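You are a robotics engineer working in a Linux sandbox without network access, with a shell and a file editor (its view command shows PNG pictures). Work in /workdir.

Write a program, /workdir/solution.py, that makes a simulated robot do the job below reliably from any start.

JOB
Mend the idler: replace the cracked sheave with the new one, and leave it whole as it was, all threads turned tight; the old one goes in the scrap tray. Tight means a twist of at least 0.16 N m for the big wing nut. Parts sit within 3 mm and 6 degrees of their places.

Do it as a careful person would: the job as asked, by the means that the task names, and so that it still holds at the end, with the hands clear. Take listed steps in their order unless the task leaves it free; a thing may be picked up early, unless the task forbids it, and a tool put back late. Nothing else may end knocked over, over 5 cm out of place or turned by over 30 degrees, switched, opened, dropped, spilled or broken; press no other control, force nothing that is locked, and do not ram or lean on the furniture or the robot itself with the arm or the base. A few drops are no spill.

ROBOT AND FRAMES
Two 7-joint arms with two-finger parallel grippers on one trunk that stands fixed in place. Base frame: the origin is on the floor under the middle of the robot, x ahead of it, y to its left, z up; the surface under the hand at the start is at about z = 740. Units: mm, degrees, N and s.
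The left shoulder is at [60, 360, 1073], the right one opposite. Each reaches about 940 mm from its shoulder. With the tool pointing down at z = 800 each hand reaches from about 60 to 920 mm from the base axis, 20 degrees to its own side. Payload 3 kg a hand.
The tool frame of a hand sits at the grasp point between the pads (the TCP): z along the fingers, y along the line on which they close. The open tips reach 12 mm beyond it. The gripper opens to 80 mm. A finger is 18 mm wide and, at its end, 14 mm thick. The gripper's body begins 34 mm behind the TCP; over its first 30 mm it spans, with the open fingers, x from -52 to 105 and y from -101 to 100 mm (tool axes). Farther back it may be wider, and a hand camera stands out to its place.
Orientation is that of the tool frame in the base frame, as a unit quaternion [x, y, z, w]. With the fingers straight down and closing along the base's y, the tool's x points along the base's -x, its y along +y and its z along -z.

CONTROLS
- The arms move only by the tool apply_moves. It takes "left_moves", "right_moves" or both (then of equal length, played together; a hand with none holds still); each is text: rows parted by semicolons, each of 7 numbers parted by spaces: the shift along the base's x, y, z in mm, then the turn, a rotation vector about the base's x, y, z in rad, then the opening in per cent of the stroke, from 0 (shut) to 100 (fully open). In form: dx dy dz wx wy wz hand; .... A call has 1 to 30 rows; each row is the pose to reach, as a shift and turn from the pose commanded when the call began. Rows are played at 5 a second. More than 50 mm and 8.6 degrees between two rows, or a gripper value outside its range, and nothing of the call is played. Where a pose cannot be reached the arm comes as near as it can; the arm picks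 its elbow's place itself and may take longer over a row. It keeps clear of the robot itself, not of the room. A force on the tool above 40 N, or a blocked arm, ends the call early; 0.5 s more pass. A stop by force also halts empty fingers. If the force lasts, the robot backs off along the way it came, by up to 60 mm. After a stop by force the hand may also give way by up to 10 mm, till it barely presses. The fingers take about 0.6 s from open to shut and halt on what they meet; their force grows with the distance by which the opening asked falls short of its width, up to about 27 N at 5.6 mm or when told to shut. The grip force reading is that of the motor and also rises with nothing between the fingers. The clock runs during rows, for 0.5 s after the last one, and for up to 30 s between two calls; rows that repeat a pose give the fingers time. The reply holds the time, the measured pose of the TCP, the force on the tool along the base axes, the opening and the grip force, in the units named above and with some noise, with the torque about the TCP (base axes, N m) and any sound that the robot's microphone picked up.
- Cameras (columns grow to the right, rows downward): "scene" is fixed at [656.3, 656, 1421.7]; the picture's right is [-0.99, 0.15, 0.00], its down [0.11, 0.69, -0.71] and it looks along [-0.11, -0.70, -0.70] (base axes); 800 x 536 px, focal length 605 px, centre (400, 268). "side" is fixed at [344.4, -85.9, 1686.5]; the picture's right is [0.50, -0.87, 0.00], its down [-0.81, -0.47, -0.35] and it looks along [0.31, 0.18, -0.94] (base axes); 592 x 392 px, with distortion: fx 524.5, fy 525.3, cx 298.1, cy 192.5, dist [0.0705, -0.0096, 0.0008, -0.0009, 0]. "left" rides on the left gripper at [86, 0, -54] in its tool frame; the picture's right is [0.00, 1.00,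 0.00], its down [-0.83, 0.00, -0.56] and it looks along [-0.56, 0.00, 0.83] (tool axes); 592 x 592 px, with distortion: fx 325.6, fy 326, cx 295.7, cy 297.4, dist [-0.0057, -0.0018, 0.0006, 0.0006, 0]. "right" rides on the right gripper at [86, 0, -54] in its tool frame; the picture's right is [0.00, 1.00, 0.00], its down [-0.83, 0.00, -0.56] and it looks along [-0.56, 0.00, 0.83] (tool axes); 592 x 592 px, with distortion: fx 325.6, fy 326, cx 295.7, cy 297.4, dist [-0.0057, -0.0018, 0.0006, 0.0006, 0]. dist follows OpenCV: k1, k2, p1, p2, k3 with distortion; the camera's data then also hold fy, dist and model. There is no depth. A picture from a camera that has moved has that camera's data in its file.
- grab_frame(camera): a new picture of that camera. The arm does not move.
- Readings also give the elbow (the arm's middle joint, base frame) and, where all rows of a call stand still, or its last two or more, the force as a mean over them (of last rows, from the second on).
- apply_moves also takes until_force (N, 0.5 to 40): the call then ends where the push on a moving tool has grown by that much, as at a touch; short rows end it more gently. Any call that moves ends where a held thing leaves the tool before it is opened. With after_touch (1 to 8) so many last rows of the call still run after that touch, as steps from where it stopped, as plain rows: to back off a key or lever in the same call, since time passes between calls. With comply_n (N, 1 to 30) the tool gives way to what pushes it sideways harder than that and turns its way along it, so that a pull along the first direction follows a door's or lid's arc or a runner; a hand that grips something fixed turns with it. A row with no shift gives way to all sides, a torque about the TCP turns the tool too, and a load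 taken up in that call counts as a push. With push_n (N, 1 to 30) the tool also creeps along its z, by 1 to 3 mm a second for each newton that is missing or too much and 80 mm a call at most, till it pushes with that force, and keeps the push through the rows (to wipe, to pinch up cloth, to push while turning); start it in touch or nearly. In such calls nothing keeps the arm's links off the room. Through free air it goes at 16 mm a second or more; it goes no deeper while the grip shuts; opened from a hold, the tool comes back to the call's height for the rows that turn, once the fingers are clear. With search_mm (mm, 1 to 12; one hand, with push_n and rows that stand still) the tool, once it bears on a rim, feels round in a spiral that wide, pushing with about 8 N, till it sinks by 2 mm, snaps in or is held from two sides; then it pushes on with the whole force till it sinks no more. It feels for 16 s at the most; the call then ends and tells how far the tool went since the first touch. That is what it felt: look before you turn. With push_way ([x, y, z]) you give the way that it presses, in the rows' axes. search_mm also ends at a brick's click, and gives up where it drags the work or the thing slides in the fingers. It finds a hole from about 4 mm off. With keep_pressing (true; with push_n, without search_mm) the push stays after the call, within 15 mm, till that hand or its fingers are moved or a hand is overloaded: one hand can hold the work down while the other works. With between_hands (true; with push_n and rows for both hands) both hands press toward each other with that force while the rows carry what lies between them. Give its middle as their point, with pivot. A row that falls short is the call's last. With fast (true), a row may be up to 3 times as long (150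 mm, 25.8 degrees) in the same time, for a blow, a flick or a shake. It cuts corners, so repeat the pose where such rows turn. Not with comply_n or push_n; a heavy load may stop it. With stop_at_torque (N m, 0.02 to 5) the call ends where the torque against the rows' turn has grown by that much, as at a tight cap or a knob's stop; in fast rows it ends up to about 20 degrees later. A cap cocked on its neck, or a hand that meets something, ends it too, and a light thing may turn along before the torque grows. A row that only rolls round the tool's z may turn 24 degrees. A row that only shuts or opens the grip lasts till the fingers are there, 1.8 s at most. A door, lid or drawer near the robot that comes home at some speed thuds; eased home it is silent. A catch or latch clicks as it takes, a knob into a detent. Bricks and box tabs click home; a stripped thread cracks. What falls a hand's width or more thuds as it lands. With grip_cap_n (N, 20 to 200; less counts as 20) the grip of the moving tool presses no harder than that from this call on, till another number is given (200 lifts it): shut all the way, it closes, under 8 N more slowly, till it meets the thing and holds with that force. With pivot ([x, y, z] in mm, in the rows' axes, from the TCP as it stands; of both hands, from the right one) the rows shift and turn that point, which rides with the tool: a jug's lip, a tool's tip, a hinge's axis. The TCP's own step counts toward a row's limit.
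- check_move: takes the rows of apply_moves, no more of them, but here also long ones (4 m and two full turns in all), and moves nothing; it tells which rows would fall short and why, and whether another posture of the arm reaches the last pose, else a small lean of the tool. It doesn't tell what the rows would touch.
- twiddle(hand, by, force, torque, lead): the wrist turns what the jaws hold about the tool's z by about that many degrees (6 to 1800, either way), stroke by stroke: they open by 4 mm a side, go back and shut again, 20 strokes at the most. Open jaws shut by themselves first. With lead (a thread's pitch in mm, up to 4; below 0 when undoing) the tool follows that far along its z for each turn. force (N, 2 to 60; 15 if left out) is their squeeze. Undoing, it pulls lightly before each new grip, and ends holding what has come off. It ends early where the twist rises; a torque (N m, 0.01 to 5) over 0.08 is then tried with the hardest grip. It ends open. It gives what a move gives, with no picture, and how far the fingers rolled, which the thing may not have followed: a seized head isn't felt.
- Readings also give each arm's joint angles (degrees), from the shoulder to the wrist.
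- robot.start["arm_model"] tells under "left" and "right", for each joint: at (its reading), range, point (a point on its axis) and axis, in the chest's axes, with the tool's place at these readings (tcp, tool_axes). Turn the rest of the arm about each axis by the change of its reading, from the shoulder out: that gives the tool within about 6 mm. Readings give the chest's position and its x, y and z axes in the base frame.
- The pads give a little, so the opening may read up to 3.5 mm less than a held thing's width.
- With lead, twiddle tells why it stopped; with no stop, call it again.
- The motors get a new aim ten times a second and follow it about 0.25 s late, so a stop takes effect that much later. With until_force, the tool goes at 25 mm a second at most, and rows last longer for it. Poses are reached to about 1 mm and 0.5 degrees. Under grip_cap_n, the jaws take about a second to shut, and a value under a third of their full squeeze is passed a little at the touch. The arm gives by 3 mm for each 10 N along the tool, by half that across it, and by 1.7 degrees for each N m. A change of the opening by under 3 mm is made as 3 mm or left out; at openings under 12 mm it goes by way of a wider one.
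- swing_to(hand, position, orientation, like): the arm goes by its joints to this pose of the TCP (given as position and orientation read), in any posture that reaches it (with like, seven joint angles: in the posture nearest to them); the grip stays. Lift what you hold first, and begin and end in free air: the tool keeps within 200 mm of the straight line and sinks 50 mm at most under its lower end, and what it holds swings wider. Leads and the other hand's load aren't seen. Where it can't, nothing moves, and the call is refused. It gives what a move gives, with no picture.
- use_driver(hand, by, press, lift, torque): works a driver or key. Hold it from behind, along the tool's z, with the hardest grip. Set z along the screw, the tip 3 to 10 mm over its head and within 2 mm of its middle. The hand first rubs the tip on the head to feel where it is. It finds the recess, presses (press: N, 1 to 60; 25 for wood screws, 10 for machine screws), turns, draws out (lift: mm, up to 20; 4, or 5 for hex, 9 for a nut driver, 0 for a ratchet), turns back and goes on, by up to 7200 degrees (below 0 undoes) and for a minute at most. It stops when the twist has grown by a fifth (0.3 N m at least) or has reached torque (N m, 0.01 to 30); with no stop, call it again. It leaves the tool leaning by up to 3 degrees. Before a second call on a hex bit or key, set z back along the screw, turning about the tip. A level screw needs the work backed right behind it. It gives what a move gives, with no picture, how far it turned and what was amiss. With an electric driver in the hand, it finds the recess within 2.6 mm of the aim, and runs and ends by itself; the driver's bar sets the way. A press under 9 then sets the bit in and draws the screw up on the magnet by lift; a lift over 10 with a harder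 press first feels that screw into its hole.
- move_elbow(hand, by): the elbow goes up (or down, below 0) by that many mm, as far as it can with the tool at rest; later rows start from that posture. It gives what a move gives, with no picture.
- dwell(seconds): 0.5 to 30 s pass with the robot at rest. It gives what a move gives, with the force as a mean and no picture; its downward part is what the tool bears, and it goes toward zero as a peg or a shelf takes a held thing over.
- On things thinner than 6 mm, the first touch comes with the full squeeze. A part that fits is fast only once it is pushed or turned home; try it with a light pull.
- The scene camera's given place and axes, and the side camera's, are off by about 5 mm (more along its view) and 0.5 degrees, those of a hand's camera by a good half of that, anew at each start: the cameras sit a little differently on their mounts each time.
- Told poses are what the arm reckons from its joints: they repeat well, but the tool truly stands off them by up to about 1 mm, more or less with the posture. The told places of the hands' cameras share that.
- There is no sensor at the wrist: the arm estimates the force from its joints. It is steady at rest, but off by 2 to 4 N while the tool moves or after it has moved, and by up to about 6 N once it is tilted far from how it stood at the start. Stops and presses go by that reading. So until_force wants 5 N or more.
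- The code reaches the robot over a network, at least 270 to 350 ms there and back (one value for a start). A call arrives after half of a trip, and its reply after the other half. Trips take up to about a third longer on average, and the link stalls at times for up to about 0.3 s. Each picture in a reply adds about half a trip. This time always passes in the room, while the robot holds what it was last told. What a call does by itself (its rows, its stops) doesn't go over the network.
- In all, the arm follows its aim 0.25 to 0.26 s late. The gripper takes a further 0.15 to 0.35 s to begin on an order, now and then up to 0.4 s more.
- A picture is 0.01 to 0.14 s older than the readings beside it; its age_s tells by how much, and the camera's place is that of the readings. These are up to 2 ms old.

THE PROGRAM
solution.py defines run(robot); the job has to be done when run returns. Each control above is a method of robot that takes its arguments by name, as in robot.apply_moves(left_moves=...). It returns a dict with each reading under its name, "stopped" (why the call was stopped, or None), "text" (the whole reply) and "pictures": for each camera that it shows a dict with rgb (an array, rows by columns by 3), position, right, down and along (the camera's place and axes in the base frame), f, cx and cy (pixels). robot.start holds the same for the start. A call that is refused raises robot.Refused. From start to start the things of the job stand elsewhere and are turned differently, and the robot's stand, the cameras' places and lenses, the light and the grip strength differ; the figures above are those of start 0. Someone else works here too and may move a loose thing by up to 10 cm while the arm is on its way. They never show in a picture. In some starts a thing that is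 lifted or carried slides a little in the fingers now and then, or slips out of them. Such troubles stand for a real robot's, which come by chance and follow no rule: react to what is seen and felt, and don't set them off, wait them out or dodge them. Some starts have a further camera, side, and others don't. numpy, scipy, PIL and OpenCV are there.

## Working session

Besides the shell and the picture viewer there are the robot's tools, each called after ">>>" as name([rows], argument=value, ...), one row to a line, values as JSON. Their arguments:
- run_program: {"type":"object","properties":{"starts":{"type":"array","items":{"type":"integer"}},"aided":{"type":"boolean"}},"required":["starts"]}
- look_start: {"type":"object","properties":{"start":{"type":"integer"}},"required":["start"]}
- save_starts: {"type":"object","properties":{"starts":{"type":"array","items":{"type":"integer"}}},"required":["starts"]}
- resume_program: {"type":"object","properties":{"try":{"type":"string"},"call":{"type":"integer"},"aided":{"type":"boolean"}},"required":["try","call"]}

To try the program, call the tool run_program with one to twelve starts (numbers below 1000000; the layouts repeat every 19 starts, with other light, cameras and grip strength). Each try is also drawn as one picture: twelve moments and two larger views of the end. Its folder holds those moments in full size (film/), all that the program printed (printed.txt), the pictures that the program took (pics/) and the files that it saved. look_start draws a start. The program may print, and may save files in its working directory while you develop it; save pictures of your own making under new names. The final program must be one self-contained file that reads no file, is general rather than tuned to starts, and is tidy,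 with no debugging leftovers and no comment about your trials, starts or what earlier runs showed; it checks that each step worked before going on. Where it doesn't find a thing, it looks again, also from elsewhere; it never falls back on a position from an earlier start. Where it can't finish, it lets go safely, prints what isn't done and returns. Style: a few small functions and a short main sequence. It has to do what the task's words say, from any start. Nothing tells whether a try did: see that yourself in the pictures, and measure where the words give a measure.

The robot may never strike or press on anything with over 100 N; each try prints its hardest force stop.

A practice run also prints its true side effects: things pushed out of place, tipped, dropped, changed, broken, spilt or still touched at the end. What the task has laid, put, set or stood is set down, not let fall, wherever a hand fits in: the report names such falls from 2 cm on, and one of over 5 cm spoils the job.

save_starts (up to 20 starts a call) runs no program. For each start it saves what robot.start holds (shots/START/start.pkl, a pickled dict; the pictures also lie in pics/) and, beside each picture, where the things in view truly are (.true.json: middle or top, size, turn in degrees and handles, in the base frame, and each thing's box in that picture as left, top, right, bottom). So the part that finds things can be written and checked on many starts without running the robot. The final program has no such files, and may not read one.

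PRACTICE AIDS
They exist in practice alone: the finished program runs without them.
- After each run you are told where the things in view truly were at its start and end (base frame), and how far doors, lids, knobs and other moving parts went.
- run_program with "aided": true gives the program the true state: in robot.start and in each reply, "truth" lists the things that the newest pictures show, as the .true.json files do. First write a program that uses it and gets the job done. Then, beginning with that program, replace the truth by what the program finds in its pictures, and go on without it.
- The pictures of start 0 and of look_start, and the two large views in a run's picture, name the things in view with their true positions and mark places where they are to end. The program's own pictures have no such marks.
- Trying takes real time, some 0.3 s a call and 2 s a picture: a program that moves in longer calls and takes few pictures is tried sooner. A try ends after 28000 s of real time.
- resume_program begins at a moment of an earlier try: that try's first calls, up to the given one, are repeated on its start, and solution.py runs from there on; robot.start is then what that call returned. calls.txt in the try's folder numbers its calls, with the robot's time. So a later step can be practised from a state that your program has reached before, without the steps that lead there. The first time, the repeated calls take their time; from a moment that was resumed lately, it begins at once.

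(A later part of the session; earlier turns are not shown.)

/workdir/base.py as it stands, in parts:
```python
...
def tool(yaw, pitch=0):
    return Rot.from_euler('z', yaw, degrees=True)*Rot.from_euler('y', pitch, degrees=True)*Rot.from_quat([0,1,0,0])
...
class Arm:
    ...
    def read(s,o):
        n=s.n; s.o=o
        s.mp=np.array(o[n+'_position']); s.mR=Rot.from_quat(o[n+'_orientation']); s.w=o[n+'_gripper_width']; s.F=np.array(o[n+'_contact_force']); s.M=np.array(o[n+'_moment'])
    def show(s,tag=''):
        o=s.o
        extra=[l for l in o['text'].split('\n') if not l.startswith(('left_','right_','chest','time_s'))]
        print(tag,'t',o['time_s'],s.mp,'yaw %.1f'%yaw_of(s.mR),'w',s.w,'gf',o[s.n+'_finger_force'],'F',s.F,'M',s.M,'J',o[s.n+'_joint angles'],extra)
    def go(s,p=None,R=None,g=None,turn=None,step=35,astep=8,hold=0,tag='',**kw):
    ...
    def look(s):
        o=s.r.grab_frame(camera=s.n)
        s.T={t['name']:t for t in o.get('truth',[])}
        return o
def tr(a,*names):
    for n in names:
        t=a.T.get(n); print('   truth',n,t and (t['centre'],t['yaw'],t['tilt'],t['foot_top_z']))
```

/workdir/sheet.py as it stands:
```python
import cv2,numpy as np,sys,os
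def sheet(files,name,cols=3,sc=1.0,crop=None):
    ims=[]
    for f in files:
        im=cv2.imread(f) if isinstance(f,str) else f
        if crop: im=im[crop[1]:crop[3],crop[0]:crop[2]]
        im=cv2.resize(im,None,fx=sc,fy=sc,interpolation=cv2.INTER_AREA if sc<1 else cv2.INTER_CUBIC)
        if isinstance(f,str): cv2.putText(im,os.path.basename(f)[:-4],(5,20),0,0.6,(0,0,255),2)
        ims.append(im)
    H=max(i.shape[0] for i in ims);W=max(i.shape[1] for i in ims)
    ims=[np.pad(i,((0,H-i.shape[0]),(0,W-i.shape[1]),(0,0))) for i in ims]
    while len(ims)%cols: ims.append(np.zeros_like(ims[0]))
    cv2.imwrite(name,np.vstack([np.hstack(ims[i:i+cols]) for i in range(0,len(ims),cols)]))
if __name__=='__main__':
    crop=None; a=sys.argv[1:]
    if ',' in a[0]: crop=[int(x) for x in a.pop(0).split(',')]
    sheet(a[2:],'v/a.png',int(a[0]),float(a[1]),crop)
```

>>> run_program(starts=[0], aided=true)

```text
start 0: the program ran to its end; ended at 75 s after 44 calls; force stops 0; side effects: idler nut is still touched; picture: runs/003_start0/film.png
truly, at the start (base frame, mm): idler foot middle [635.0, -3.0, 778.0], turned -30.0 degrees; sheave middle [719.0, -180.0, 759.0], turned 37.0 degrees; idler spacer middle [616.0, 8.0, 787.0], turned -30.0 degrees; yellow cable guard middle [637.0, -5.0, 796.0], turned -30.0 degrees; big wing nut middle [616.0, 8.0, 811.0], turned -30.0 degrees; cracked sheave middle [616.0, 8.0, 773.0], turned -30.0 degrees; scrap tray top [650.0, 255.0, 744.0], turned -90.0 degrees; sheave board middle [708.0, -218.0, 748.0], turned -69.0 degrees; scrap tray middle [650.0, 255.0, 755.0], turned -90.0 degrees; idler leaflet middle [865.0, 36.0, 885.0], turned -88.0 degrees
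truly, at the end (base frame, mm): idler foot middle [635.0, -3.0, 778.0], turned -30.0 degrees; sheave middle [719.0, -180.0, 759.0], turned 37.0 degrees; idler spacer middle [616.0, 8.0, 787.0], turned -30.0 degrees; yellow cable guard middle [637.0, -5.0, 796.0], turned -30.0 degrees; big wing nut middle [616.0, 8.0, 815.0], turned 56.0 degrees; cracked sheave middle [616.0, 8.0, 773.0], turned -30.0 degrees; scrap tray top [650.0, 255.0, 744.0], turned -90.0 degrees; idler leaflet middle [865.0, 36.0, 885.0], turned -88.0 degrees; sheave board middle [708.0, -218.0, 748.0], turned -69.0 degrees; scrap tray middle [650.0, 255.0, 755.0], turned -90.0 degrees
 816. ] yaw -90.2 w 17.1 gf 27.3 F [-3.8  2.9 -1. ] M [-0.34 -0.08 -0.11] J [47.7, 41.4, -15.6, 99.1, 15.5, 41.5, 114.2] ["right joints allow a turn about the tool's z of: [20.0, -360.0]"]
stroke t 55.4 [615.5   7.5 816.7] yaw 90.5 w 17.1 gf 27.3 F [-1.6 -1.3 -0.4] M [-0.05  0.08 -0.14] J [16.6, 42.0, 18.7, 98.9, -18.7, 42.4, -45.7] ["right joints allow a turn about the tool's z of: [200.0, -180.0]"]
   truth big wing nut ([616.0, 8.0, 814.0], 56.0, 0, [803.0, 825.0])
   truth idler foot ([635.0, -3.0, 778.0], -30.0, 0, [740.0, 816.0])
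 t 57.4 [615.8   7.6 817. ] yaw 90.0 w 56.2 gf 0.1 F [ 0.4  0.9 -0.4] M [-0.04  0.06 -0.12] J [16.7, 41.9, 18.6, 98.8, -18.5, 42.5, -45.3] ["right joints allow a turn about the tool's z of: [200.0, -180.0]"]
 t 59.8 [615.4   7.8 817.2] yaw -90.3 w 56.2 gf 0.0 F [-1.1  0.2 -1. ] M [ 0.04 -0.01 -0.02] J [49.3, 41.6, -17.5, 99.0, 17.2, 42.1, 113.5] ["right joints allow a turn about the tool's z of: [20.0, -360.0]"]
 t 61.8 [615.6   7.8 817.1] yaw -89.9 w 17.1 gf 26.6 F [-1.6  0.2 -1.6] M [ 0.06 -0.12 -0.01] J [49.2, 41.6, -17.4, 99.0, 17.0, 42.1, 113.1] ["right joints allow a turn about the tool's z of: [20.0, -360.0]"]
stroke t 64.7 [615.3   7.5 817.7] yaw 90.2 w 17.1 gf 26.9 F [-0.9 -0.3  0.7] M [ 0.    0.04 -0.08] J [17.9, 41.4, 17.2, 99.3, -17.1, 41.7, -46.3] ["right joints allow a turn about the tool's z of: [200.0, -180.0]"]
   truth big wing nut ([616.0, 8.0, 815.0], -124.0, 0, [804.0, 826.0])
   truth idler foot ([635.0, -3.0, 778.0], -30.0, 0, [740.0, 816.0])
 t 66.6 [615.2   7.5 817.6] yaw 90.2 w 56.2 gf 0.0 F [-1.1  0.   0.7] M [-0.02  0.04 -0.11] J [17.9, 41.4, 17.2, 99.3, -17.0, 41.7, -46.3] ["right joints allow a turn about the tool's z of: [200.0, -180.0]"]
 t 69.0 [615.7   8.1 816.9] yaw -90.5 w 56.2 gf 0.1 F [-0.7  1.1 -0.6] M [-0.04 -0.09 -0.11] J [48.4, 41.5, -16.5, 98.9, 16.4, 42.1, 114.0] ["right joints allow a turn about the tool's z of: [20.0, -360.0]"]
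 t 71.0 [615.6   7.8 817.2] yaw -90.0 w 17.1 gf 27.2 F [-1.1  0.5 -0.8] M [ 0.    0.08 -0.09] J [48.4, 41.5, -16.4, 99.0, 16.3, 42.1, 113.7] ["right joints allow a turn about the tool's z of: [20.0, -360.0]"]
stroke t 73.9 [615.5   7.3 817.7] yaw 90.0 w 17.1 gf 27.0 F [-0.9  2.3 -0.7] M [-0.13  0.01 -0.1 ] J [17.4, 41.5, 17.8, 99.3, -17.8, 41.9, -45.7] ["right joints allow a turn about the tool's z of: [200.0, -180.0]"]
   truth big wing nut ([616.0, 8.0, 815.0], 56.0, 0, [804.0, 826.0])
   truth idler foot ([635.0, -3.0, 778.0], -30.0, 0, [740.0, 816.0])
```

```bash
cd /workdir; cut -c1-260 runs/003_start0/printed.txt | sed 's/right joints allow a turn about the tool.s z of//' | head -32;  python3 sheet.py 100,250,500,550 3 1.5 $(ls runs/003_start0/pics/*right.png | tail -9 | head -6)
```

```text
{'stopped': None, 'text': 'right hand would fall short: row 2 (row 2: the arm is stretched; short by 194.0 mm and 0.0 degrees; no clear posture reaches the last pose from here)', 'right hand would fall short': 'row 2 (row 2: the arm is stretched; short by 194.
 t 3.0 [616.2   8.2 879.7] yaw -30.1 w 56.0 gf 0.1 F [-0.7  1.4  1.4] M [-0.13 -0.03 -0.04] J [25.8, 34.0, 8.6, 99.7, -6.3, 47.0, 67.3] [": [80.0, -300.0]"]
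 t 4.7 [615.9   8.  814.7] yaw -29.9 w 56.0 gf 0.0 F [-0.9  0.7  0.5] M [-0.11 -0.07  0.01] J [26.6, 40.5, 7.6, 99.3, -7.2, 40.5, 67.7] [": [80.0, -300.0]"]
 t 7.0 [615.7   7.5 814.7] yaw -29.9 w 17.3 gf 27.5 F [-1.8 -1.3  0.5] M [-0.11  0.01  0.01] J [26.6, 40.5, 7.5, 99.4, -7.2, 40.6, 67.7] [": [80.0, -300.0]"]
turn t 8.9 [615.4   7.6 814.8] yaw -25.1 w 17.1 gf 27.2 F [-3.7 -2.1  0.1] M [ 0.03  0.02 -0.07] J [25.8, 40.6, 8.5, 99.3, -8.1, 40.9, 63.4] [": [90.0, -300.0]"]
turn t 10.4 [615.9   7.5 814.9] yaw -20.1 w 16.7 gf 27.0 F [-1.6  0.4  1. ] M [-0.13  0.02 -0.1 ] J [25.1, 40.7, 9.2, 99.3, -9.1, 40.8, 59.1] [": [90.0, -290.0]"]
turn t 11.8 [616.2   7.5 814.9] yaw -15.2 w 16.9 gf 27.2 F [-0.6 -0.5 -0.1] M [ 0.1   0.   -0.18] J [24.3, 40.8, 10.1, 99.2, -10.0, 40.9, 54.7] [": [100.0, -290.0]"]
turn t 13.2 [616.1   7.5 814.9] yaw -10.3 w 16.9 gf 27.1 F [-0.8 -0.3  0.5] M [ 0.07 -0.09 -0.36] J [23.5, 40.9, 10.9, 99.2, -11.0, 41.0, 50.4] [": [100.0, -280.0]"]
turn t 14.7 [616.3   7.6 814.9] yaw -5.3 w 17.1 gf 26.7 F [-0.6  1.8  0. ] M [-0.13 -0.02 -0.26] J [22.7, 41.0, 11.9, 99.1, -11.8, 41.1, 45.9] [": [110.0, -280.0]"]
turn t 16.1 [616.2   7.6 814.9] yaw -0.1 w 17.1 gf 27.0 F [-1.1  0.8  0.5] M [-0.13 -0.09 -0.18] J [21.9, 41.2, 12.8, 99.1, -12.8, 41.2, 41.4] [": [110.0, -270.0]"]
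turn t 18.3 [615.7   8.2 815.2] yaw 90.2 w 17.3 gf 26.8 F [-0.7  0.2  2.3] M [-0.02  0.1  -0.08] J [8.0, 44.9, 28.6, 98.1, -28.7, 44.5, -39.7] [": [200.0, -180.0]"]
   truth big wing nut ([616.0, 8.0, 812.0], 55.0, 0, [800.0, 823.0])
   truth idler foot ([635.0, -3.0, 778.0], -30.0, 0, [740.0, 816.0])
 t 20.4 [616.7   8.1 814.2] yaw 90.2 w 56.2 gf 0.0 F [-1.   2.  -0.6] M [-0.19 -0.07 -0.1 ] J [8.1, 45.1, 28.5, 97.9, -28.8, 44.5, -39.7] [": [200.0, -180.0]"]
 t 23.0 [615.6   7.9 814.8] yaw -90.1 w 56.2 gf 0.1 F [-0.5  1.2 -1.5] M [-0.1   0.01 -0.11] J [40.6, 40.6, -7.9, 99.1, 7.9, 41.0, 118.8] [": [20.0, -360.0]"]
 t 24.9 [615.5   7.7 814.6] yaw -89.8 w 17.1 gf 27.0 F [-0.7  0.9 -1.7] M [-0.07  0.07 -0.12] J [40.6, 40.6, -7.8, 99.2, 7.8, 41.0, 118.6] [": [20.0, -360.0]"]
stroke t 27.7 [615.4   7.7 815.2] yaw 90.0 w 17.1 gf 26.7 F [-0.6 -0.4 -0.8] M [ 0.05 -0.03 -0.08] J [11.2, 43.6, 24.9, 98.5, -25.3, 43.5, -41.3] [": [200.0, -180.0]"]
   truth big wing nut ([616.0, 8.0, 812.0], -125.0, 0, [801.0, 823.0])
   truth idler foot ([635.0, -3.0, 778.0], -30.0, 0, [740.0, 816.0])
 t 29.8 [615.4   7.7 815.2] yaw 89.8 w 56.2 gf 0.1 F [-1.2  0.1 -0.7] M [ 0.05 -0.03 -0.1 ] J [11.2, 43.6, 24.9, 98.5, -25.3, 43.5, -41.2] [": [200.0, -180.0]"]
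 t 32.4 [615.8   8.6 815.5] yaw -90.2 w 56.2 gf 0.0 F [-1.4  2.4  0.3] M [-0.18 -0.13 -0.06] J [43.4, 40.8, -10.8, 99.3, 10.9, 40.7, 117.0] [": [20.0, -360.0]"]
 t 34.2 [615.6   8.1 815.3] yaw -89.8 w 17.3 gf 26.9 F [-2.7  1.9  0.5] M [-0.11  0.01 -0.09] J [43.3, 40.8, -10.8, 99.3, 10.8, 40.8, 116.8] [": [20.0, -360.0]"]
stroke t 37.1 [615.6   7.3 815.9] yaw 90.3 w 17.1 gf 26.9 F [-4.4  0.4 -0.5] M [-0.27 -0.12 -0.12] J [13.2, 43.0, 22.6, 98.7, -22.8, 43.1, -43.2] [": [200.0, -180.0]"]
   truth big wing nut ([616.0, 8.0, 813.0], 56.0, 0, [802.0, 824.0])
   truth idler foot ([635.0, -3.0, 778.0], -30.0, 0, [740.0, 816.0])
 t 39.0 [616.1   7.9 815.3] yaw 89.8 w 56.2 gf 0.0 F [-1.5  2.3 -0.1] M [-0.2  -0.01 -0.08] J [13.3, 43.1, 22.5, 98.5, -22.7, 43.1, -42.8] [": [200.0, -180.0]"]
 t 41.4 [616.    7.7 815.8] yaw -90.5 w 56.2 gf 0.0 F [-1.4  0.3  1.1] M [-0.06 -0.08 -0.03] J [46.3, 41.3, -14.2, 98.9, 14.1, 41.8, 115.4] [": [20.0, -360.0]"]
 t 43.3 [615.6   7.9 815.8] yaw -90.0 w 17.1 gf 27.0 F [-3.4  0.2  1.8] M [-0.09 -0.09 -0.03] J [46.2, 41.3, -14.0, 98.9, 13.9, 41.8, 115.0] [": [20.0, -360.0]"]
stroke t 46.1 [615.6   7.5 816.3] yaw 90.2 w 17.1 gf 26.2 F [-1.4  1.1  1.1] M [-0.1  -0.05 -0.02] J [15.7, 42.2, 19.7, 98.9, -20.0, 42.4, -44.5] [": [200.0, -180.0]"]
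   truth big wing nut ([616.0, 8.0, 813.0], -124.0, 0, [802.0, 825.0])
   truth idler foot ([635.0, -3.0, 778.0], -30.0, 0, [740.0, 816.0])
 t 48.0 [615.6   7.5 816.4] yaw 90.2 w 56.2 gf 0.1 F [-1.2  1.2  1. ] M [-0.09 -0.08 -0.07] J [15.7, 42.2, 19.7, 98.9, -20.0, 42.4, -44.4] [": [200.0, -180.0]"]
```

View /workdir/v/a.png

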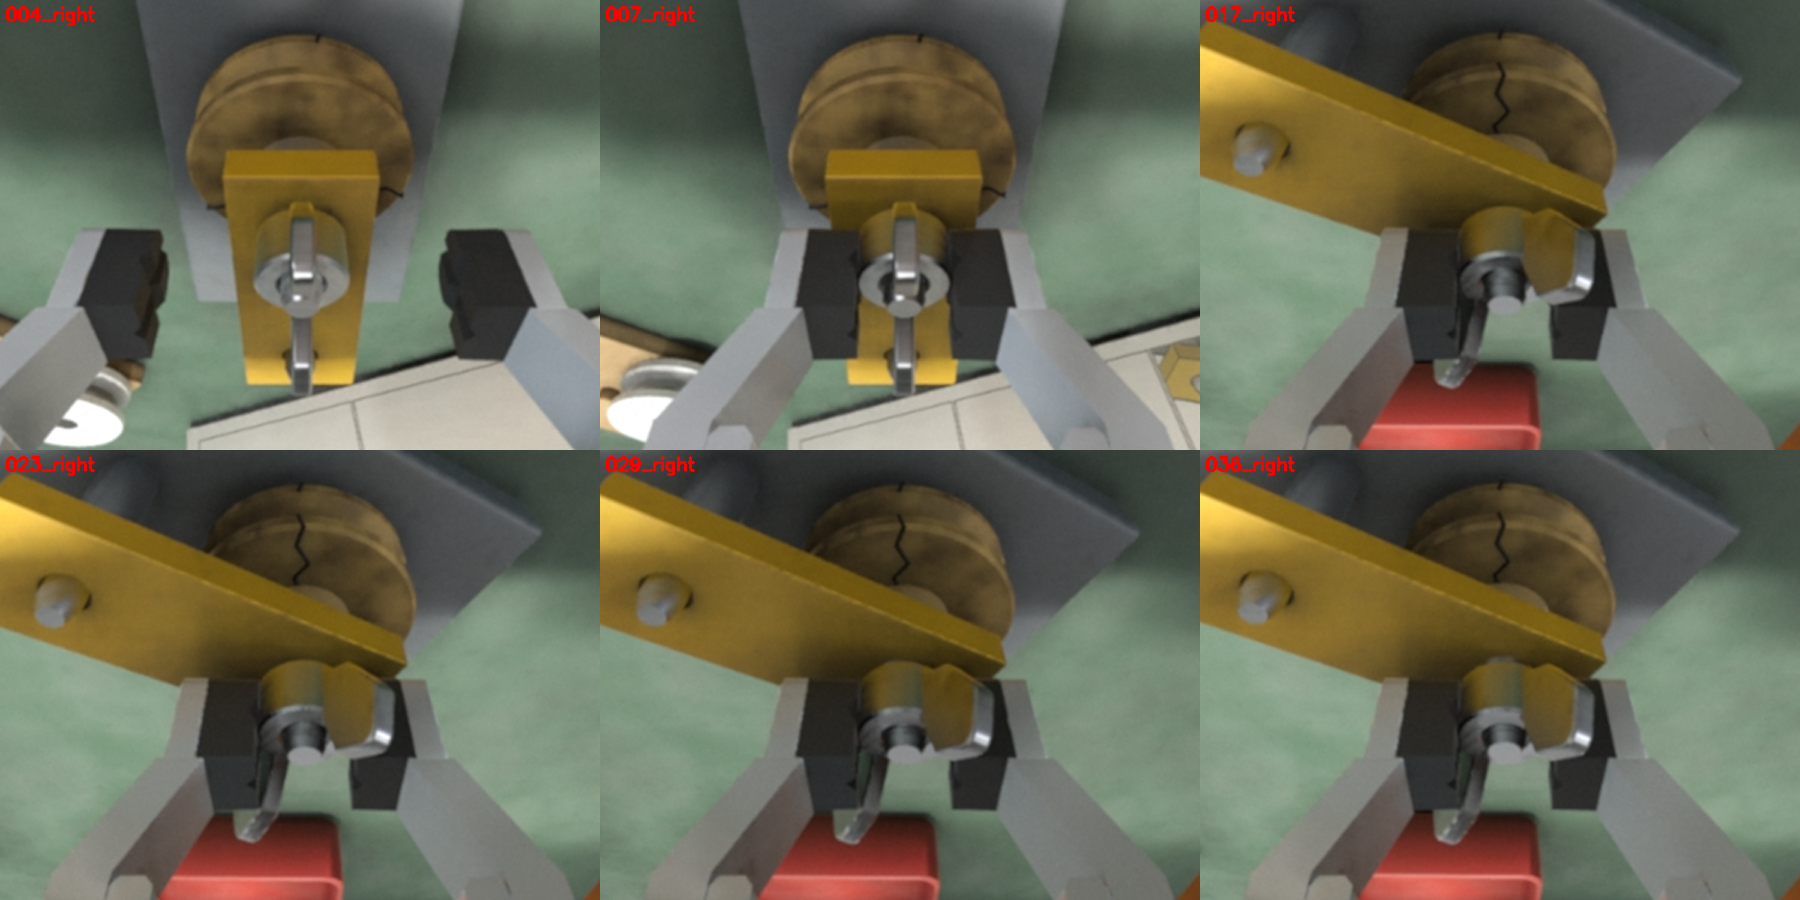

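```bash
cd /workdir; cat >> base.py <<'EOF'
def rows(a,lst,**kw):
    """lst: (dp, dyaw, g) relative to the commanded pose"""
    txt=';'.join(' '.join('%.4f'%v for v in [*d,0,0,np.radians(y),g]) for d,y,g in lst)
    o=a.r.apply_moves(**{a.n+'_moves':txt},**kw)
    d,y,g=lst[-1]
    a.p=a.p+d; a.R=Rot.from_euler('z',y,degrees=True)*a.R; a.g=g; a.read(o)
    if o['stopped'] or 'push_n' in kw or 'comply_n' in kw: a.p=a.mp.copy(); a.R=a.mR
    return o
def stroke(a,s,dz,**kw):
    Z=np.array([0,0,1.])
    L=[(0*Z,0,68)]+[(0*Z,-s*22.5*k,68) for k in range(1,9)]+[(0*Z,-s*180,68),(0*Z,-s*180,0)]+[(dz*k/8*Z,-s*180+s*22.5*k,0) for k in range(1,9)]
    o=rows(a,L,**kw); a.show('stroke'); return o
EOF
sed -i "s/if not l.startswith(('left_','right_','chest','time_s'))/if not l.startswith(('left','right','chest','time_s'))/" base.py
cat > solution.py <<'EOF'
exec(open('/workdir/base.py').read())
def run(robot):
    a=Arm(robot,'right'); a.p=np.array([616,8,818.1]); a.R=tool(90)
    for k in range(22):
        stroke(a,1,0.625)
        if k>=4:
            z=a.mp[2]
            a.go(a.p+[0,0,2.5],hold=2,tag='pull')
            free=a.mp[2]-z>2.0
            if k%4==0 or free: a.look(); tr(a,'big wing nut','idler foot')
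            if free: break
            a.go(a.p-[0,0,2.5])
    a.go(a.p+[0,0,3],hold=2,tag='pull')
    a.look(); tr(a,'big wing nut','idler foot')
EOF
tail -3 runs/003_start0/calls.txt
```

```text
42 71.0 s apply_moves
43 73.9 s apply_moves
44 74.2 s grab_frame
```

>>> resume_program(try="003_start0", call=43, aided=true)

```text
start 0: the program ran to its end; ended at 118 s after 13 calls; force stops 0; side effects: idler nut is still touched; picture: runs/004_start0/film.png
truly, at the start (base frame, mm): idler foot middle [635.0, -3.0, 778.0], turned -30.0 degrees; sheave middle [719.0, -180.0, 759.0], turned 37.0 degrees; idler spacer middle [616.0, 8.0, 787.0], turned -30.0 degrees; yellow cable guard middle [637.0, -5.0, 796.0], turned -30.0 degrees; big wing nut middle [616.0, 8.0, 811.0], turned -30.0 degrees; cracked sheave middle [616.0, 8.0, 773.0], turned -30.0 degrees; scrap tray top [650.0, 255.0, 744.0], turned -90.0 degrees; sheave board middle [708.0, -218.0, 748.0], turned -69.0 degrees; scrap tray middle [650.0, 255.0, 755.0], turned -90.0 degrees; idler leaflet middle [865.0, 36.0, 885.0], turned -88.0 degrees
truly, at the end (base frame, mm): idler foot middle [635.0, -3.0, 778.0], turned -30.0 degrees; sheave middle [719.0, -180.0, 759.0], turned 37.0 degrees; idler spacer middle [616.0, 8.0, 787.0], turned -30.0 degrees; yellow cable guard middle [637.0, -5.0, 796.0], turned -30.0 degrees; big wing nut middle [616.0, 8.0, 824.0], turned 56.0 degrees; cracked sheave middle [616.0, 8.0, 773.0], turned -30.0 degrees; scrap tray top [650.0, 255.0, 744.0], turned -90.0 degrees; idler leaflet middle [865.0, 36.0, 885.0], turned -88.0 degrees; sheave board middle [708.0, -218.0, 748.0], turned -69.0 degrees; scrap tray middle [650.0,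 255.0, 755.0], turned -90.0 degrees
stroke t 79.9 [615.6   7.4 818.7] yaw 90.2 w 17.1 gf 27.0 F [-2.4  1.3 -1.1] M [ 0.01 -0.15 -0.08] J [18.1, 41.3, 17.0, 99.3, -17.0, 41.9, -46.3] []
stroke t 86.0 [615.6   7.5 819.3] yaw 90.0 w 17.1 gf 26.2 F [-0.5  1.8 -0.4] M [-0.09  0.08 -0.03] J [17.4, 41.4, 17.8, 99.1, -17.5, 42.2, -45.9] []
stroke t 92.2 [615.5   8.2 819.9] yaw 90.2 w 17.1 gf 26.5 F [ 0.1  0.5 -0.5] M [-0.01  0.06 -0.08] J [18.1, 41.3, 17.1, 99.1, -16.8, 42.2, -46.5] []
stroke t 98.4 [615.6   7.6 820.7] yaw 90.2 w 17.1 gf 26.8 F [-1.   1.9 -0.5] M [-0.2   0.04 -0.02] J [17.5, 41.3, 17.8, 99.0, -17.5, 42.6, -46.0] []
stroke t 104.4 [615.6   7.5 821. ] yaw 90.2 w 17.1 gf 27.2 F [-2.   1.1  0.7] M [-0.14 -0.06 -0.17] J [18.1, 41.1, 17.1, 99.2, -16.9, 42.3, -46.3] []
pull t 105.9 [615.6   7.5 821. ] yaw 90.2 w 17.1 gf 26.5 F [-0.4  2.8 -6.9] M [-0.12 -0.11 -0.1 ] J [18.1, 41.1, 17.0, 99.2, -16.9, 42.3, -46.3] []
   truth big wing nut ([616.0, 8.0, 818.0], -124.0, 0, [807.0, 830.0])
   truth idler foot ([635.0, -3.0, 778.0], -30.0, 0, [740.0, 816.0])
 t 107.4 [615.6   7.5 821. ] yaw 90.2 w 17.1 gf 27.6 F [-3.1  0.6  0.7] M [-0.14 -0.03 -0.09] J [18.1, 41.1, 17.0, 99.2, -16.9, 42.4, -46.3] []
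stroke t 113.6 [615.8   8.  821.6] yaw 90.2 w 17.1 gf 26.7 F [-1.1  0.8 -1.1] M [-0.08 -0.01 -0.15] J [17.5, 41.2, 17.8, 99.1, -17.8, 42.4, -45.8] []
pull t 115.1 [615.8   8.3 823.9] yaw 89.8 w 17.1 gf 27.5 F [-1.   1.1 -1.7] M [-0.12 -0.03 -0.18] J [17.5, 40.9, 17.8, 99.2, -17.6, 42.6, -45.6] []
   truth big wing nut ([616.0, 8.0, 821.0], 56.0, 0, [810.0, 832.0])
   truth idler foot ([635.0, -3.0, 778.0], -30.0, 0, [740.0, 816.0])
pull t 117.0 [615.7   8.1 826.7] yaw 89.8 w 17.1 gf 27.3 F [-1.2  0.7 -2.2] M [-0.05 -0.15 -0.21] J [17.4, 40.6, 17.9, 99.3, -17.5, 42.8, -45.7] []
   truth big wing nut ([616.0, 8.0, 824.0], 56.0, 0, [813.0, 835.0])
   truth idler foot ([635.0, -3.0, 778.0], -30.0, 0, [740.0, 816.0])
```

```bash
cd /workdir; cut -c1-220 $(ls -d runs/* | tail -1)/printed.txt
```

```text
stroke t 79.9 [615.6   7.4 818.7] yaw 90.2 w 17.1 gf 27.0 F [-2.4  1.3 -1.1] M [ 0.01 -0.15 -0.08] J [18.1, 41.3, 17.0, 99.3, -17.0, 41.9, -46.3] []
stroke t 86.0 [615.6   7.5 819.3] yaw 90.0 w 17.1 gf 26.2 F [-0.5  1.8 -0.4] M [-0.09  0.08 -0.03] J [17.4, 41.4, 17.8, 99.1, -17.5, 42.2, -45.9] []
stroke t 92.2 [615.5   8.2 819.9] yaw 90.2 w 17.1 gf 26.5 F [ 0.1  0.5 -0.5] M [-0.01  0.06 -0.08] J [18.1, 41.3, 17.1, 99.1, -16.8, 42.2, -46.5] []
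stroke t 98.4 [615.6   7.6 820.7] yaw 90.2 w 17.1 gf 26.8 F [-1.   1.9 -0.5] M [-0.2   0.04 -0.02] J [17.5, 41.3, 17.8, 99.0, -17.5, 42.6, -46.0] []
stroke t 104.4 [615.6   7.5 821. ] yaw 90.2 w 17.1 gf 27.2 F [-2.   1.1  0.7] M [-0.14 -0.06 -0.17] J [18.1, 41.1, 17.1, 99.2, -16.9, 42.3, -46.3] []
pull t 105.9 [615.6   7.5 821. ] yaw 90.2 w 17.1 gf 26.5 F [-0.4  2.8 -6.9] M [-0.12 -0.11 -0.1 ] J [18.1, 41.1, 17.0, 99.2, -16.9, 42.3, -46.3] []
   truth big wing nut ([616.0, 8.0, 818.0], -124.0, 0, [807.0, 830.0])
   truth idler foot ([635.0, -3.0, 778.0], -30.0, 0, [740.0, 816.0])
 t 107.4 [615.6   7.5 821. ] yaw 90.2 w 17.1 gf 27.6 F [-3.1  0.6  0.7] M [-0.14 -0.03 -0.09] J [18.1, 41.1, 17.0, 99.2, -16.9, 42.4, -46.3] []
stroke t 113.6 [615.8   8.  821.6] yaw 90.2 w 17.1 gf 26.7 F [-1.1  0.8 -1.1] M [-0.08 -0.01 -0.15] J [17.5, 41.2, 17.8, 99.1, -17.8, 42.4, -45.8] []
pull t 115.1 [615.8   8.3 823.9] yaw 89.8 w 17.1 gf 27.5 F [-1.   1.1 -1.7] M [-0.12 -0.03 -0.18] J [17.5, 40.9, 17.8, 99.2, -17.6, 42.6, -45.6] []
   truth big wing nut ([616.0, 8.0, 821.0], 56.0, 0, [810.0, 832.0])
   truth idler foot ([635.0, -3.0, 778.0], -30.0, 0, [740.0, 816.0])
pull t 117.0 [615.7   8.1 826.7] yaw 89.8 w 17.1 gf 27.3 F [-1.2  0.7 -2.2] M [-0.05 -0.15 -0.21] J [17.4, 40.6, 17.9, 99.3, -17.5, 42.8, -45.7] []
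   truth big wing nut ([616.0, 8.0, 824.0], 56.0, 0, [813.0, 835.0])
   truth idler foot ([635.0, -3.0, 778.0], -30.0, 0, [740.0, 816.0])
```

```bash
cd /workdir; cat runs/004_start0/calls.txt | tail -3; cat > solution.py <<'EOF'
exec(open('/workdir/base.py').read())
def run(robot):
    a=Arm(robot,'right'); a.p=np.array([616,8,827.3]); a.R=tool(90); a.g=0
    S=np.array([616,8.]); u=np.array([np.cos(np.radians(-30)),np.sin(np.radians(-30))])
    a.go([*S,850]); a.look()
    a.go([520,-70,850],tool(0),astep=8); a.go([520,-70,758]);a.go([520,-70,750],until_force=6,tag='set nut'); a.look(); tr(a,'big wing nut')
    a.go(g=68); a.go([520,-70,790]); a.look(); tr(a,'big wing nut')
    a.go([520,-70,850])
    G=S+24.5*u
    a.go([*G,850],tool(-30),g=65); a.look()
    a.go([*G,803],hold=1); a.look(); a.go(g=0,hold=1); a.look()
    a.go([*G,813],tag='lift');a.go([*G,845],tag='lift'); a.look(); tr(a,'yellow cable guard')
    a.go([530,-160,845],tool(0)); a.go([530,-160,757]); a.go([530,-160,748],until_force=6,tag='set guard'); a.look()
    a.go(g=65); a.go([530,-160,790]); a.look(); tr(a,'yellow cable guard'); a.go([530,-160,850])
    a.go([*S,850],tool(0),g=55); a.look(); a.go([*S,796],hold=1); a.look(); a.go(g=0,hold=1); a.look()
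    a.go([*S,806],tag='lift'); a.go([*S,845],tag='lift'); a.look(); tr(a,'idler spacer')
    a.go([510,10,845]); a.go([510,10,759]); a.go([510,10,750],until_force=6,tag='set spacer'); a.look()
    a.go(g=55); a.go([510,10,790]); a.look(); tr(a,'idler spacer'); a.go([510,10,850])
    a.go([*S,850],tool(-30),g=90); a.look(); a.go([*S,795]); a.go([*S,778],until_force=6,tag='palm'); a.go([*S,785],hold=1); a.look(); a.go(g=0,hold=1); a.look()
    a.go([*S,795],tag='lift'); a.look(); a.go([*S,845],tag='lift'); a.look(); tr(a,'cracked sheave','idler spacer')
    a.go([600,150,845],tool(0)); a.go([650,255,845]); a.look()
EOF
```

```text
54 115.4 s grab_frame
55 117.0 s apply_moves
56 117.3 s grab_frame
```

>>> resume_program(try="004_start0", call=55, aided=true)

```text
start 0: the program ran to its end; ended at 183 s after 59 calls; force stops 0; side effects: idler cracked is still touched; picture: runs/005_start0/film.png
truly, at the start (base frame, mm): idler foot middle [635.0, -3.0, 778.0], turned -30.0 degrees; sheave middle [719.0, -180.0, 759.0], turned 37.0 degrees; idler spacer middle [616.0, 8.0, 787.0], turned -30.0 degrees; yellow cable guard middle [637.0, -5.0, 796.0], turned -30.0 degrees; big wing nut middle [616.0, 8.0, 811.0], turned -30.0 degrees; cracked sheave middle [616.0, 8.0, 773.0], turned -30.0 degrees; scrap tray top [650.0, 255.0, 744.0], turned -90.0 degrees; sheave board middle [708.0, -218.0, 748.0], turned -69.0 degrees; scrap tray middle [650.0, 255.0, 755.0], turned -90.0 degrees; idler leaflet middle [865.0, 36.0, 885.0], turned -88.0 degrees
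truly, at the end (base frame, mm): idler foot middle [635.0, -3.0, 778.0], turned -30.0 degrees; brass thrust ring middle [616.0, 8.0, 761.0], turned -30.0 degrees; sheave middle [719.0, -180.0, 759.0], turned 37.0 degrees; idler spacer middle [510.0, 10.0, 745.0], turned -30.0 degrees; yellow cable guard middle [530.0, -160.0, 744.0], turned 0.0 degrees; big wing nut middle [520.0, -70.0, 751.0], turned -34.0 degrees; cracked sheave middle [603.0, 125.0, 833.0], turned -5.0 degrees; scrap tray top [650.0, 255.0, 744.0], turned -90.0 degrees; scrap tray middle [650.0, 255.0, 755.0], turned -90.0 degrees; idler leaflet middle [865.0, 36.0, 885.0], turned -88.0 degrees; sheave board middle [708.0, -218.0, 748.0], turned -69.0 degrees
.2 w 21.2 gf 27.1 F [-1.5  0.9 -0.7] M [ 0.   -0.08 -0.08] J [36.0, 36.7, 3.1, 118.0, -4.4, 25.2, 42.3] []
set spacer t 162.2 [510.   10.2 753.8] yaw 0.2 w 21.2 gf 27.1 F [-1.1  1.   1.3] M [-0.04 -0.07  0.06] J [36.1, 37.4, 3.0, 117.6, -4.5, 24.9, 42.4] ["stopped in row 1 (right hand): the force on the tool changed by as much as was asked; the commanded pose now lies on the row's line, as far along as the tool got"]
 t 164.1 [510.   10.2 753.8] yaw 0.2 w 44.3 gf 0.0 F [-1.2  0.9  1.3] M [-0.03 -0.05  0.05] J [36.1, 37.5, 3.0, 117.6, -4.5, 24.9, 42.4] []
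 t 165.3 [509.9   9.9 790. ] yaw 0.2 w 44.3 gf 0.1 F [-1.4  1.6 -3. ] M [-0.19 -0.1  -0.04] J [35.7, 32.5, 3.5, 119.2, -4.1, 28.2, 42.1] []
   truth idler spacer ([510.0, 10.0, 745.0], -30.0, 0, [740.0, 750.0])
 t 167.1 [509.8   9.4 850. ] yaw 0.1 w 44.3 gf 0.0 F [ 0.5  1.4 -1.7] M [-0.12  0.22 -0.01] J [35.1, 24.8, 4.2, 120.6, -3.2, 34.6, 41.5] []
 t 168.7 [615.7   8.3 850.5] yaw -30.2 w 72.2 gf 0.0 F [-2.6  0.4  0.2] M [ 0.06 -0.21 -0.08] J [35.7, 36.5, -2.4, 99.7, 1.7, 44.0, 62.7] []
 t 170.4 [615.8   7.6 795.8] yaw -30.0 w 72.2 gf 0.0 F [-1.7  1.9  0.5] M [-0.15 -0.08 -0.06] J [35.2, 42.4, -1.9, 99.0, 2.2, 38.5, 62.1] []
palm t 172.2 [616.1   7.7 781.2] yaw -30.0 w 72.2 gf 0.1 F [-1.7  1.1  0. ] M [-0.05 -0.13 -0.01] J [35.2, 44.1, -1.9, 98.5, 2.2, 37.3, 62.1] ["stopped in row 1 (right hand): the force on the tool changed by as much as was asked; the commanded pose now lies on the row's line, as far along as the tool got"]
 t 173.4 [616.1   7.8 785.3] yaw -30.0 w 72.2 gf 0.0 F [-0.3  2.8 -1.7] M [-0.24  0.08  0.  ] J [35.2, 43.6, -1.9, 98.6, 2.2, 37.6, 62.1] []
 t 176.1 [616.1   7.9 785.3] yaw -30.0 w 52.0 gf 26.6 F [-0.2  2.8 -1.6] M [-0.24  0.07  0.  ] J [35.2, 43.6, -1.9, 98.6, 2.2, 37.6, 62.1] []
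lift t 177.6 [616.1   8.2 795.6] yaw -30.0 w 52.0 gf 27.2 F [ 0.  0. -1.] M [-0.17 -0.02 -0.06] J [35.3, 42.5, -2.0, 98.9, 2.2, 38.6, 62.2] []
lift t 179.3 [615.6   8.1 844.9] yaw -30.0 w 52.0 gf 27.2 F [-2.7  1.3  0. ] M [-0.02 -0.18 -0.06] J [35.5, 36.9, -2.1, 100.1, 2.0, 42.9, 62.3] []
   truth cracked sheave ([616.0, 9.0, 833.0], -30.0, 0, [824.0, 842.0])
   truth idler spacer ([510.0, 10.0, 745.0], -30.0, 0, [740.0, 750.0])
 t 181.7 [603.  124.8 845.2] yaw -5.5 w 52.0 gf 26.8 F [ 0.5 -0.1 -1.6] M [ 0.    0.11 -0.1 ] J [39.3, 47.5, 3.2, 80.8, -3.2, 52.1, 49.0] []
 t 182.7 [603.2 124.5 845.2] yaw -5.6 w 52.0 gf 27.2 F [ 0.5 -0.2 -1.4] M [ 0.03  0.11 -0.11] J [39.3, 47.5, 3.2, 80.8, -3.2, 52.1, 49.0] []
```

```bash
cd /workdir; R=$(ls -d runs/* | tail -1); cut -c1-220 $R/printed.txt | sed 's/ J \[[^]]*\]//'; ls $R/pics/*.png | tr '\n' ' '
```

```text
 t 118.0 [615.8   7.9 849.8] yaw 89.9 w 17.1 gf 27.0 F [ 1.   0.1 -1.2] M [ 0.03  0.13 -0.07] []
 t 121.8 [520.1 -70.5 850.2] yaw 0.5 w 17.1 gf 27.5 F [0.  1.6 1. ] M [-0.15  0.04 -0.11] []
 t 123.2 [520.  -69.8 758.4] yaw -0.2 w 17.1 gf 27.2 F [-1.6  0.3  0.7] M [-0.06 -0.13 -0.11] []
set nut t 124.6 [520.  -70.2 753.3] yaw -0.2 w 17.1 gf 26.7 F [0.1 1.1 1.1] M [-0.08  0.1   0.  ] ["stopped in row 1 (right hand): the force on the tool changed by as much as 
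   truth big wing nut ([520.0, -70.0, 751.0], -34.0, 0, [740.0, 762.0])
 t 126.5 [520.1 -70.2 753.4] yaw -0.2 w 54.2 gf 0.0 F [0.1 1.2 0.8] M [-0.07  0.08 -0.01] []
 t 127.7 [520.2 -70.5 790.9] yaw -0.2 w 54.2 gf 0.0 F [ 0.1  3.3 -0.1] M [-0.29  0.09 -0.08] []
   truth big wing nut ([520.0, -70.0, 751.0], -34.0, 0, [740.0, 762.0])
 t 129.4 [519.3 -70.8 850.3] yaw -0.2 w 54.2 gf 0.1 F [-0.2  0.8 -1.2] M [-0.06  0.05 -0.11] []
 t 131.1 [636.8  -3.9 850.6] yaw -30.0 w 51.1 gf 0.0 F [-2.8 -0.1  0.7] M [ 0.05 -0.2  -0.17] []
 t 133.0 [637.1  -4.2 803.2] yaw -29.8 w 51.1 gf 0.0 F [-1.3  2.9  1.4] M [-0.28 -0.08 -0.17] []
 t 135.6 [637.1  -4.2 803.4] yaw -29.8 w 29.3 gf 27.0 F [-1.3  2.8  1.2] M [-0.23 -0.08 -0.16] []
lift t 137.2 [636.9  -4.8 813.1] yaw -29.7 w 29.3 gf 26.7 F [-1.   0.8 -1.1] M [-0.14 -0.01 -0.19] []
lift t 138.2 [637.3  -4.8 845. ] yaw -29.7 w 29.3 gf 27.2 F [-2.   1.9 -0.7] M [-0.08 -0.05 -0.04] []
   truth yellow cable guard ([638.0, -5.0, 838.0], -30.0, 0, [834.0, 842.0])
 t 140.7 [ 530.  -159.3  845. ] yaw 0.2 w 29.3 gf 27.1 F [-1.9  3.2 -1.2] M [-0.32 -0.15 -0.06] []
 t 142.2 [ 530.4 -159.9  757.5] yaw 0.1 w 29.3 gf 27.0 F [-1.3  1.3 -0.1] M [-0.19 -0.2  -0.15] []
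set guard t 143.5 [ 529.8 -160.2  752. ] yaw 0.1 w 29.3 gf 27.0 F [-0.9  1.  -1. ] M [-0.17 -0.02 -0.09] ["stopped in row 1 (right hand): the force on the tool changed by as m
 t 145.3 [ 529.8 -160.1  752. ] yaw 0.1 w 52.4 gf 0.0 F [-1.   1.4 -1.1] M [-0.17 -0.03 -0.1 ] []
 t 146.5 [ 530.2 -159.6  790. ] yaw 0.1 w 52.4 gf 0.2 F [-2.   0.2 -2.2] M [-0.1  -0.14 -0.06] []
   truth yellow cable guard ([530.0, -160.0, 744.0], 0.0, 0, [740.0, 748.0])
 t 148.2 [ 529.8 -159.5  849.3] yaw 0.2 w 52.4 gf 0.1 F [-0.5  0.3 -1. ] M [ 0.03 -0.02 -0.13] []
 t 150.3 [615.6   8.3 850.2] yaw 0.2 w 44.3 gf 0.0 F [-1.5  0.9 -0.8] M [-0.09 -0.18 -0.2 ] []
 t 152.2 [616.3   7.8 796.1] yaw 0.2 w 44.3 gf 0.0 F [ 0.2  2.3 -0.6] M [-0.25 -0.04 -0.11] []
 t 154.3 [616.1   7.7 796.1] yaw 0.2 w 21.2 gf 26.9 F [-0.2  2.1 -0.6] M [-0.23 -0.07 -0.11] []
lift t 155.8 [615.9   7.6 805.8] yaw 0.2 w 21.2 gf 26.8 F [-1.2  0.6 -0.9] M [ 0.   -0.01 -0.04] []
lift t 157.1 [615.5   7.7 844.9] yaw 0.2 w 21.2 gf 27.1 F [-0.7  2.9  0.1] M [-0.33 -0.03 -0.07] []
   truth idler spacer ([615.0, 8.0, 836.0], -30.0, 0, [831.0, 841.0])
 t 159.3 [510.1  10.  845. ] yaw 0.1 w 21.2 gf 27.0 F [-1.   2.1 -1.4] M [-0.16 -0.1  -0.01] []
 t 160.8 [510.1  10.  759.3] yaw 0.2 w 21.2 gf 27.1 F [-1.5  0.9 -0.7] M [ 0.   -0.08 -0.08] []
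set spacer t 162.2 [510.   10.2 753.8] yaw 0.2 w 21.2 gf 27.1 F [-1.1  1.   1.3] M [-0.04 -0.07  0.06] ["stopped in row 1 (right hand): the force on the tool changed by as muc
 t 164.1 [510.   10.2 753.8] yaw 0.2 w 44.3 gf 0.0 F [-1.2  0.9  1.3] M [-0.03 -0.05  0.05] []
 t 165.3 [509.9   9.9 790. ] yaw 0.2 w 44.3 gf 0.1 F [-1.4  1.6 -3. ] M [-0.19 -0.1  -0.04] []
   truth idler spacer ([510.0, 10.0, 745.0], -30.0, 0, [740.0, 750.0])
 t 167.1 [509.8   9.4 850. ] yaw 0.1 w 44.3 gf 0.0 F [ 0.5  1.4 -1.7] M [-0.12  0.22 -0.01] []
 t 168.7 [615.7   8.3 850.5] yaw -30.2 w 72.2 gf 0.0 F [-2.6  0.4  0.2] M [ 0.06 -0.21 -0.08] []
 t 170.4 [615.8   7.6 795.8] yaw -30.0 w 72.2 gf 0.0 F [-1.7  1.9  0.5] M [-0.15 -0.08 -0.06] []
palm t 172.2 [616.1   7.7 781.2] yaw -30.0 w 72.2 gf 0.1 F [-1.7  1.1  0. ] M [-0.05 -0.13 -0.01] ["stopped in row 1 (right hand): the force on the tool changed by as much as w
 t 173.4 [616.1   7.8 785.3] yaw -30.0 w 72.2 gf 0.0 F [-0.3  2.8 -1.7] M [-0.24  0.08  0.  ] []
 t 176.1 [616.1   7.9 785.3] yaw -30.0 w 52.0 gf 26.6 F [-0.2  2.8 -1.6] M [-0.24  0.07  0.  ] []
lift t 177.6 [616.1   8.2 795.6] yaw -30.0 w 52.0 gf 27.2 F [ 0.  0. -1.] M [-0.17 -0.02 -0.06] []
lift t 179.3 [615.6   8.1 844.9] yaw -30.0 w 52.0 gf 27.2 F [-2.7  1.3  0. ] M [-0.02 -0.18 -0.06] []
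   truth cracked sheave ([616.0, 9.0, 833.0], -30.0, 0, [824.0, 842.0])
   truth idler spacer ([510.0, 10.0, 745.0], -30.0, 0, [740.0, 750.0])
 t 181.7 [603.  124.8 845.2] yaw -5.5 w 52.0 gf 26.8 F [ 0.5 -0.1 -1.6] M [ 0.    0.11 -0.1 ] []
 t 182.7 [603.2 124.5 845.2] yaw -5.6 w 52.0 gf 27.2 F [ 0.5 -0.2 -1.4] M [ 0.03  0.11 -0.11] []
runs/005_start0/pics/077_right.png runs/005_start0/pics/082_right.png runs/005_start0/pics/085_right.png runs/005_start0/pics/089_right.png runs/005_start0/pics/091_right.png runs/005_start0/pics/093_right.png runs/005_start0/pics/097_right.png runs/005_start0/pics/101_right.png runs/005_start0/pics/105_right.png runs/005_start0/pics/108_right.png runs/005_start0/pics/110_right.png runs/005_start0/pics/113_right.png runs/005_start0/pics/116_right.png runs/005_start0/pics/120_right.png runs/005_start0/pics/124_right.png runs/005_start0/pics/127_right.png runs/005_start0/pics/132_right.png runs/005_start0/pics/134_right.png runs/005_start0/pics/136_right.png runs/005_start0/pics/138_right.png runs/005_start0/pics/142_right.png 
```

```bash
cd /workdir; P=runs/005_start0/pics; python3 sheet.py 120,180,480,520 5 1.08 $(ls $P/*right.png | head -20)
```

```text
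(no output)
```

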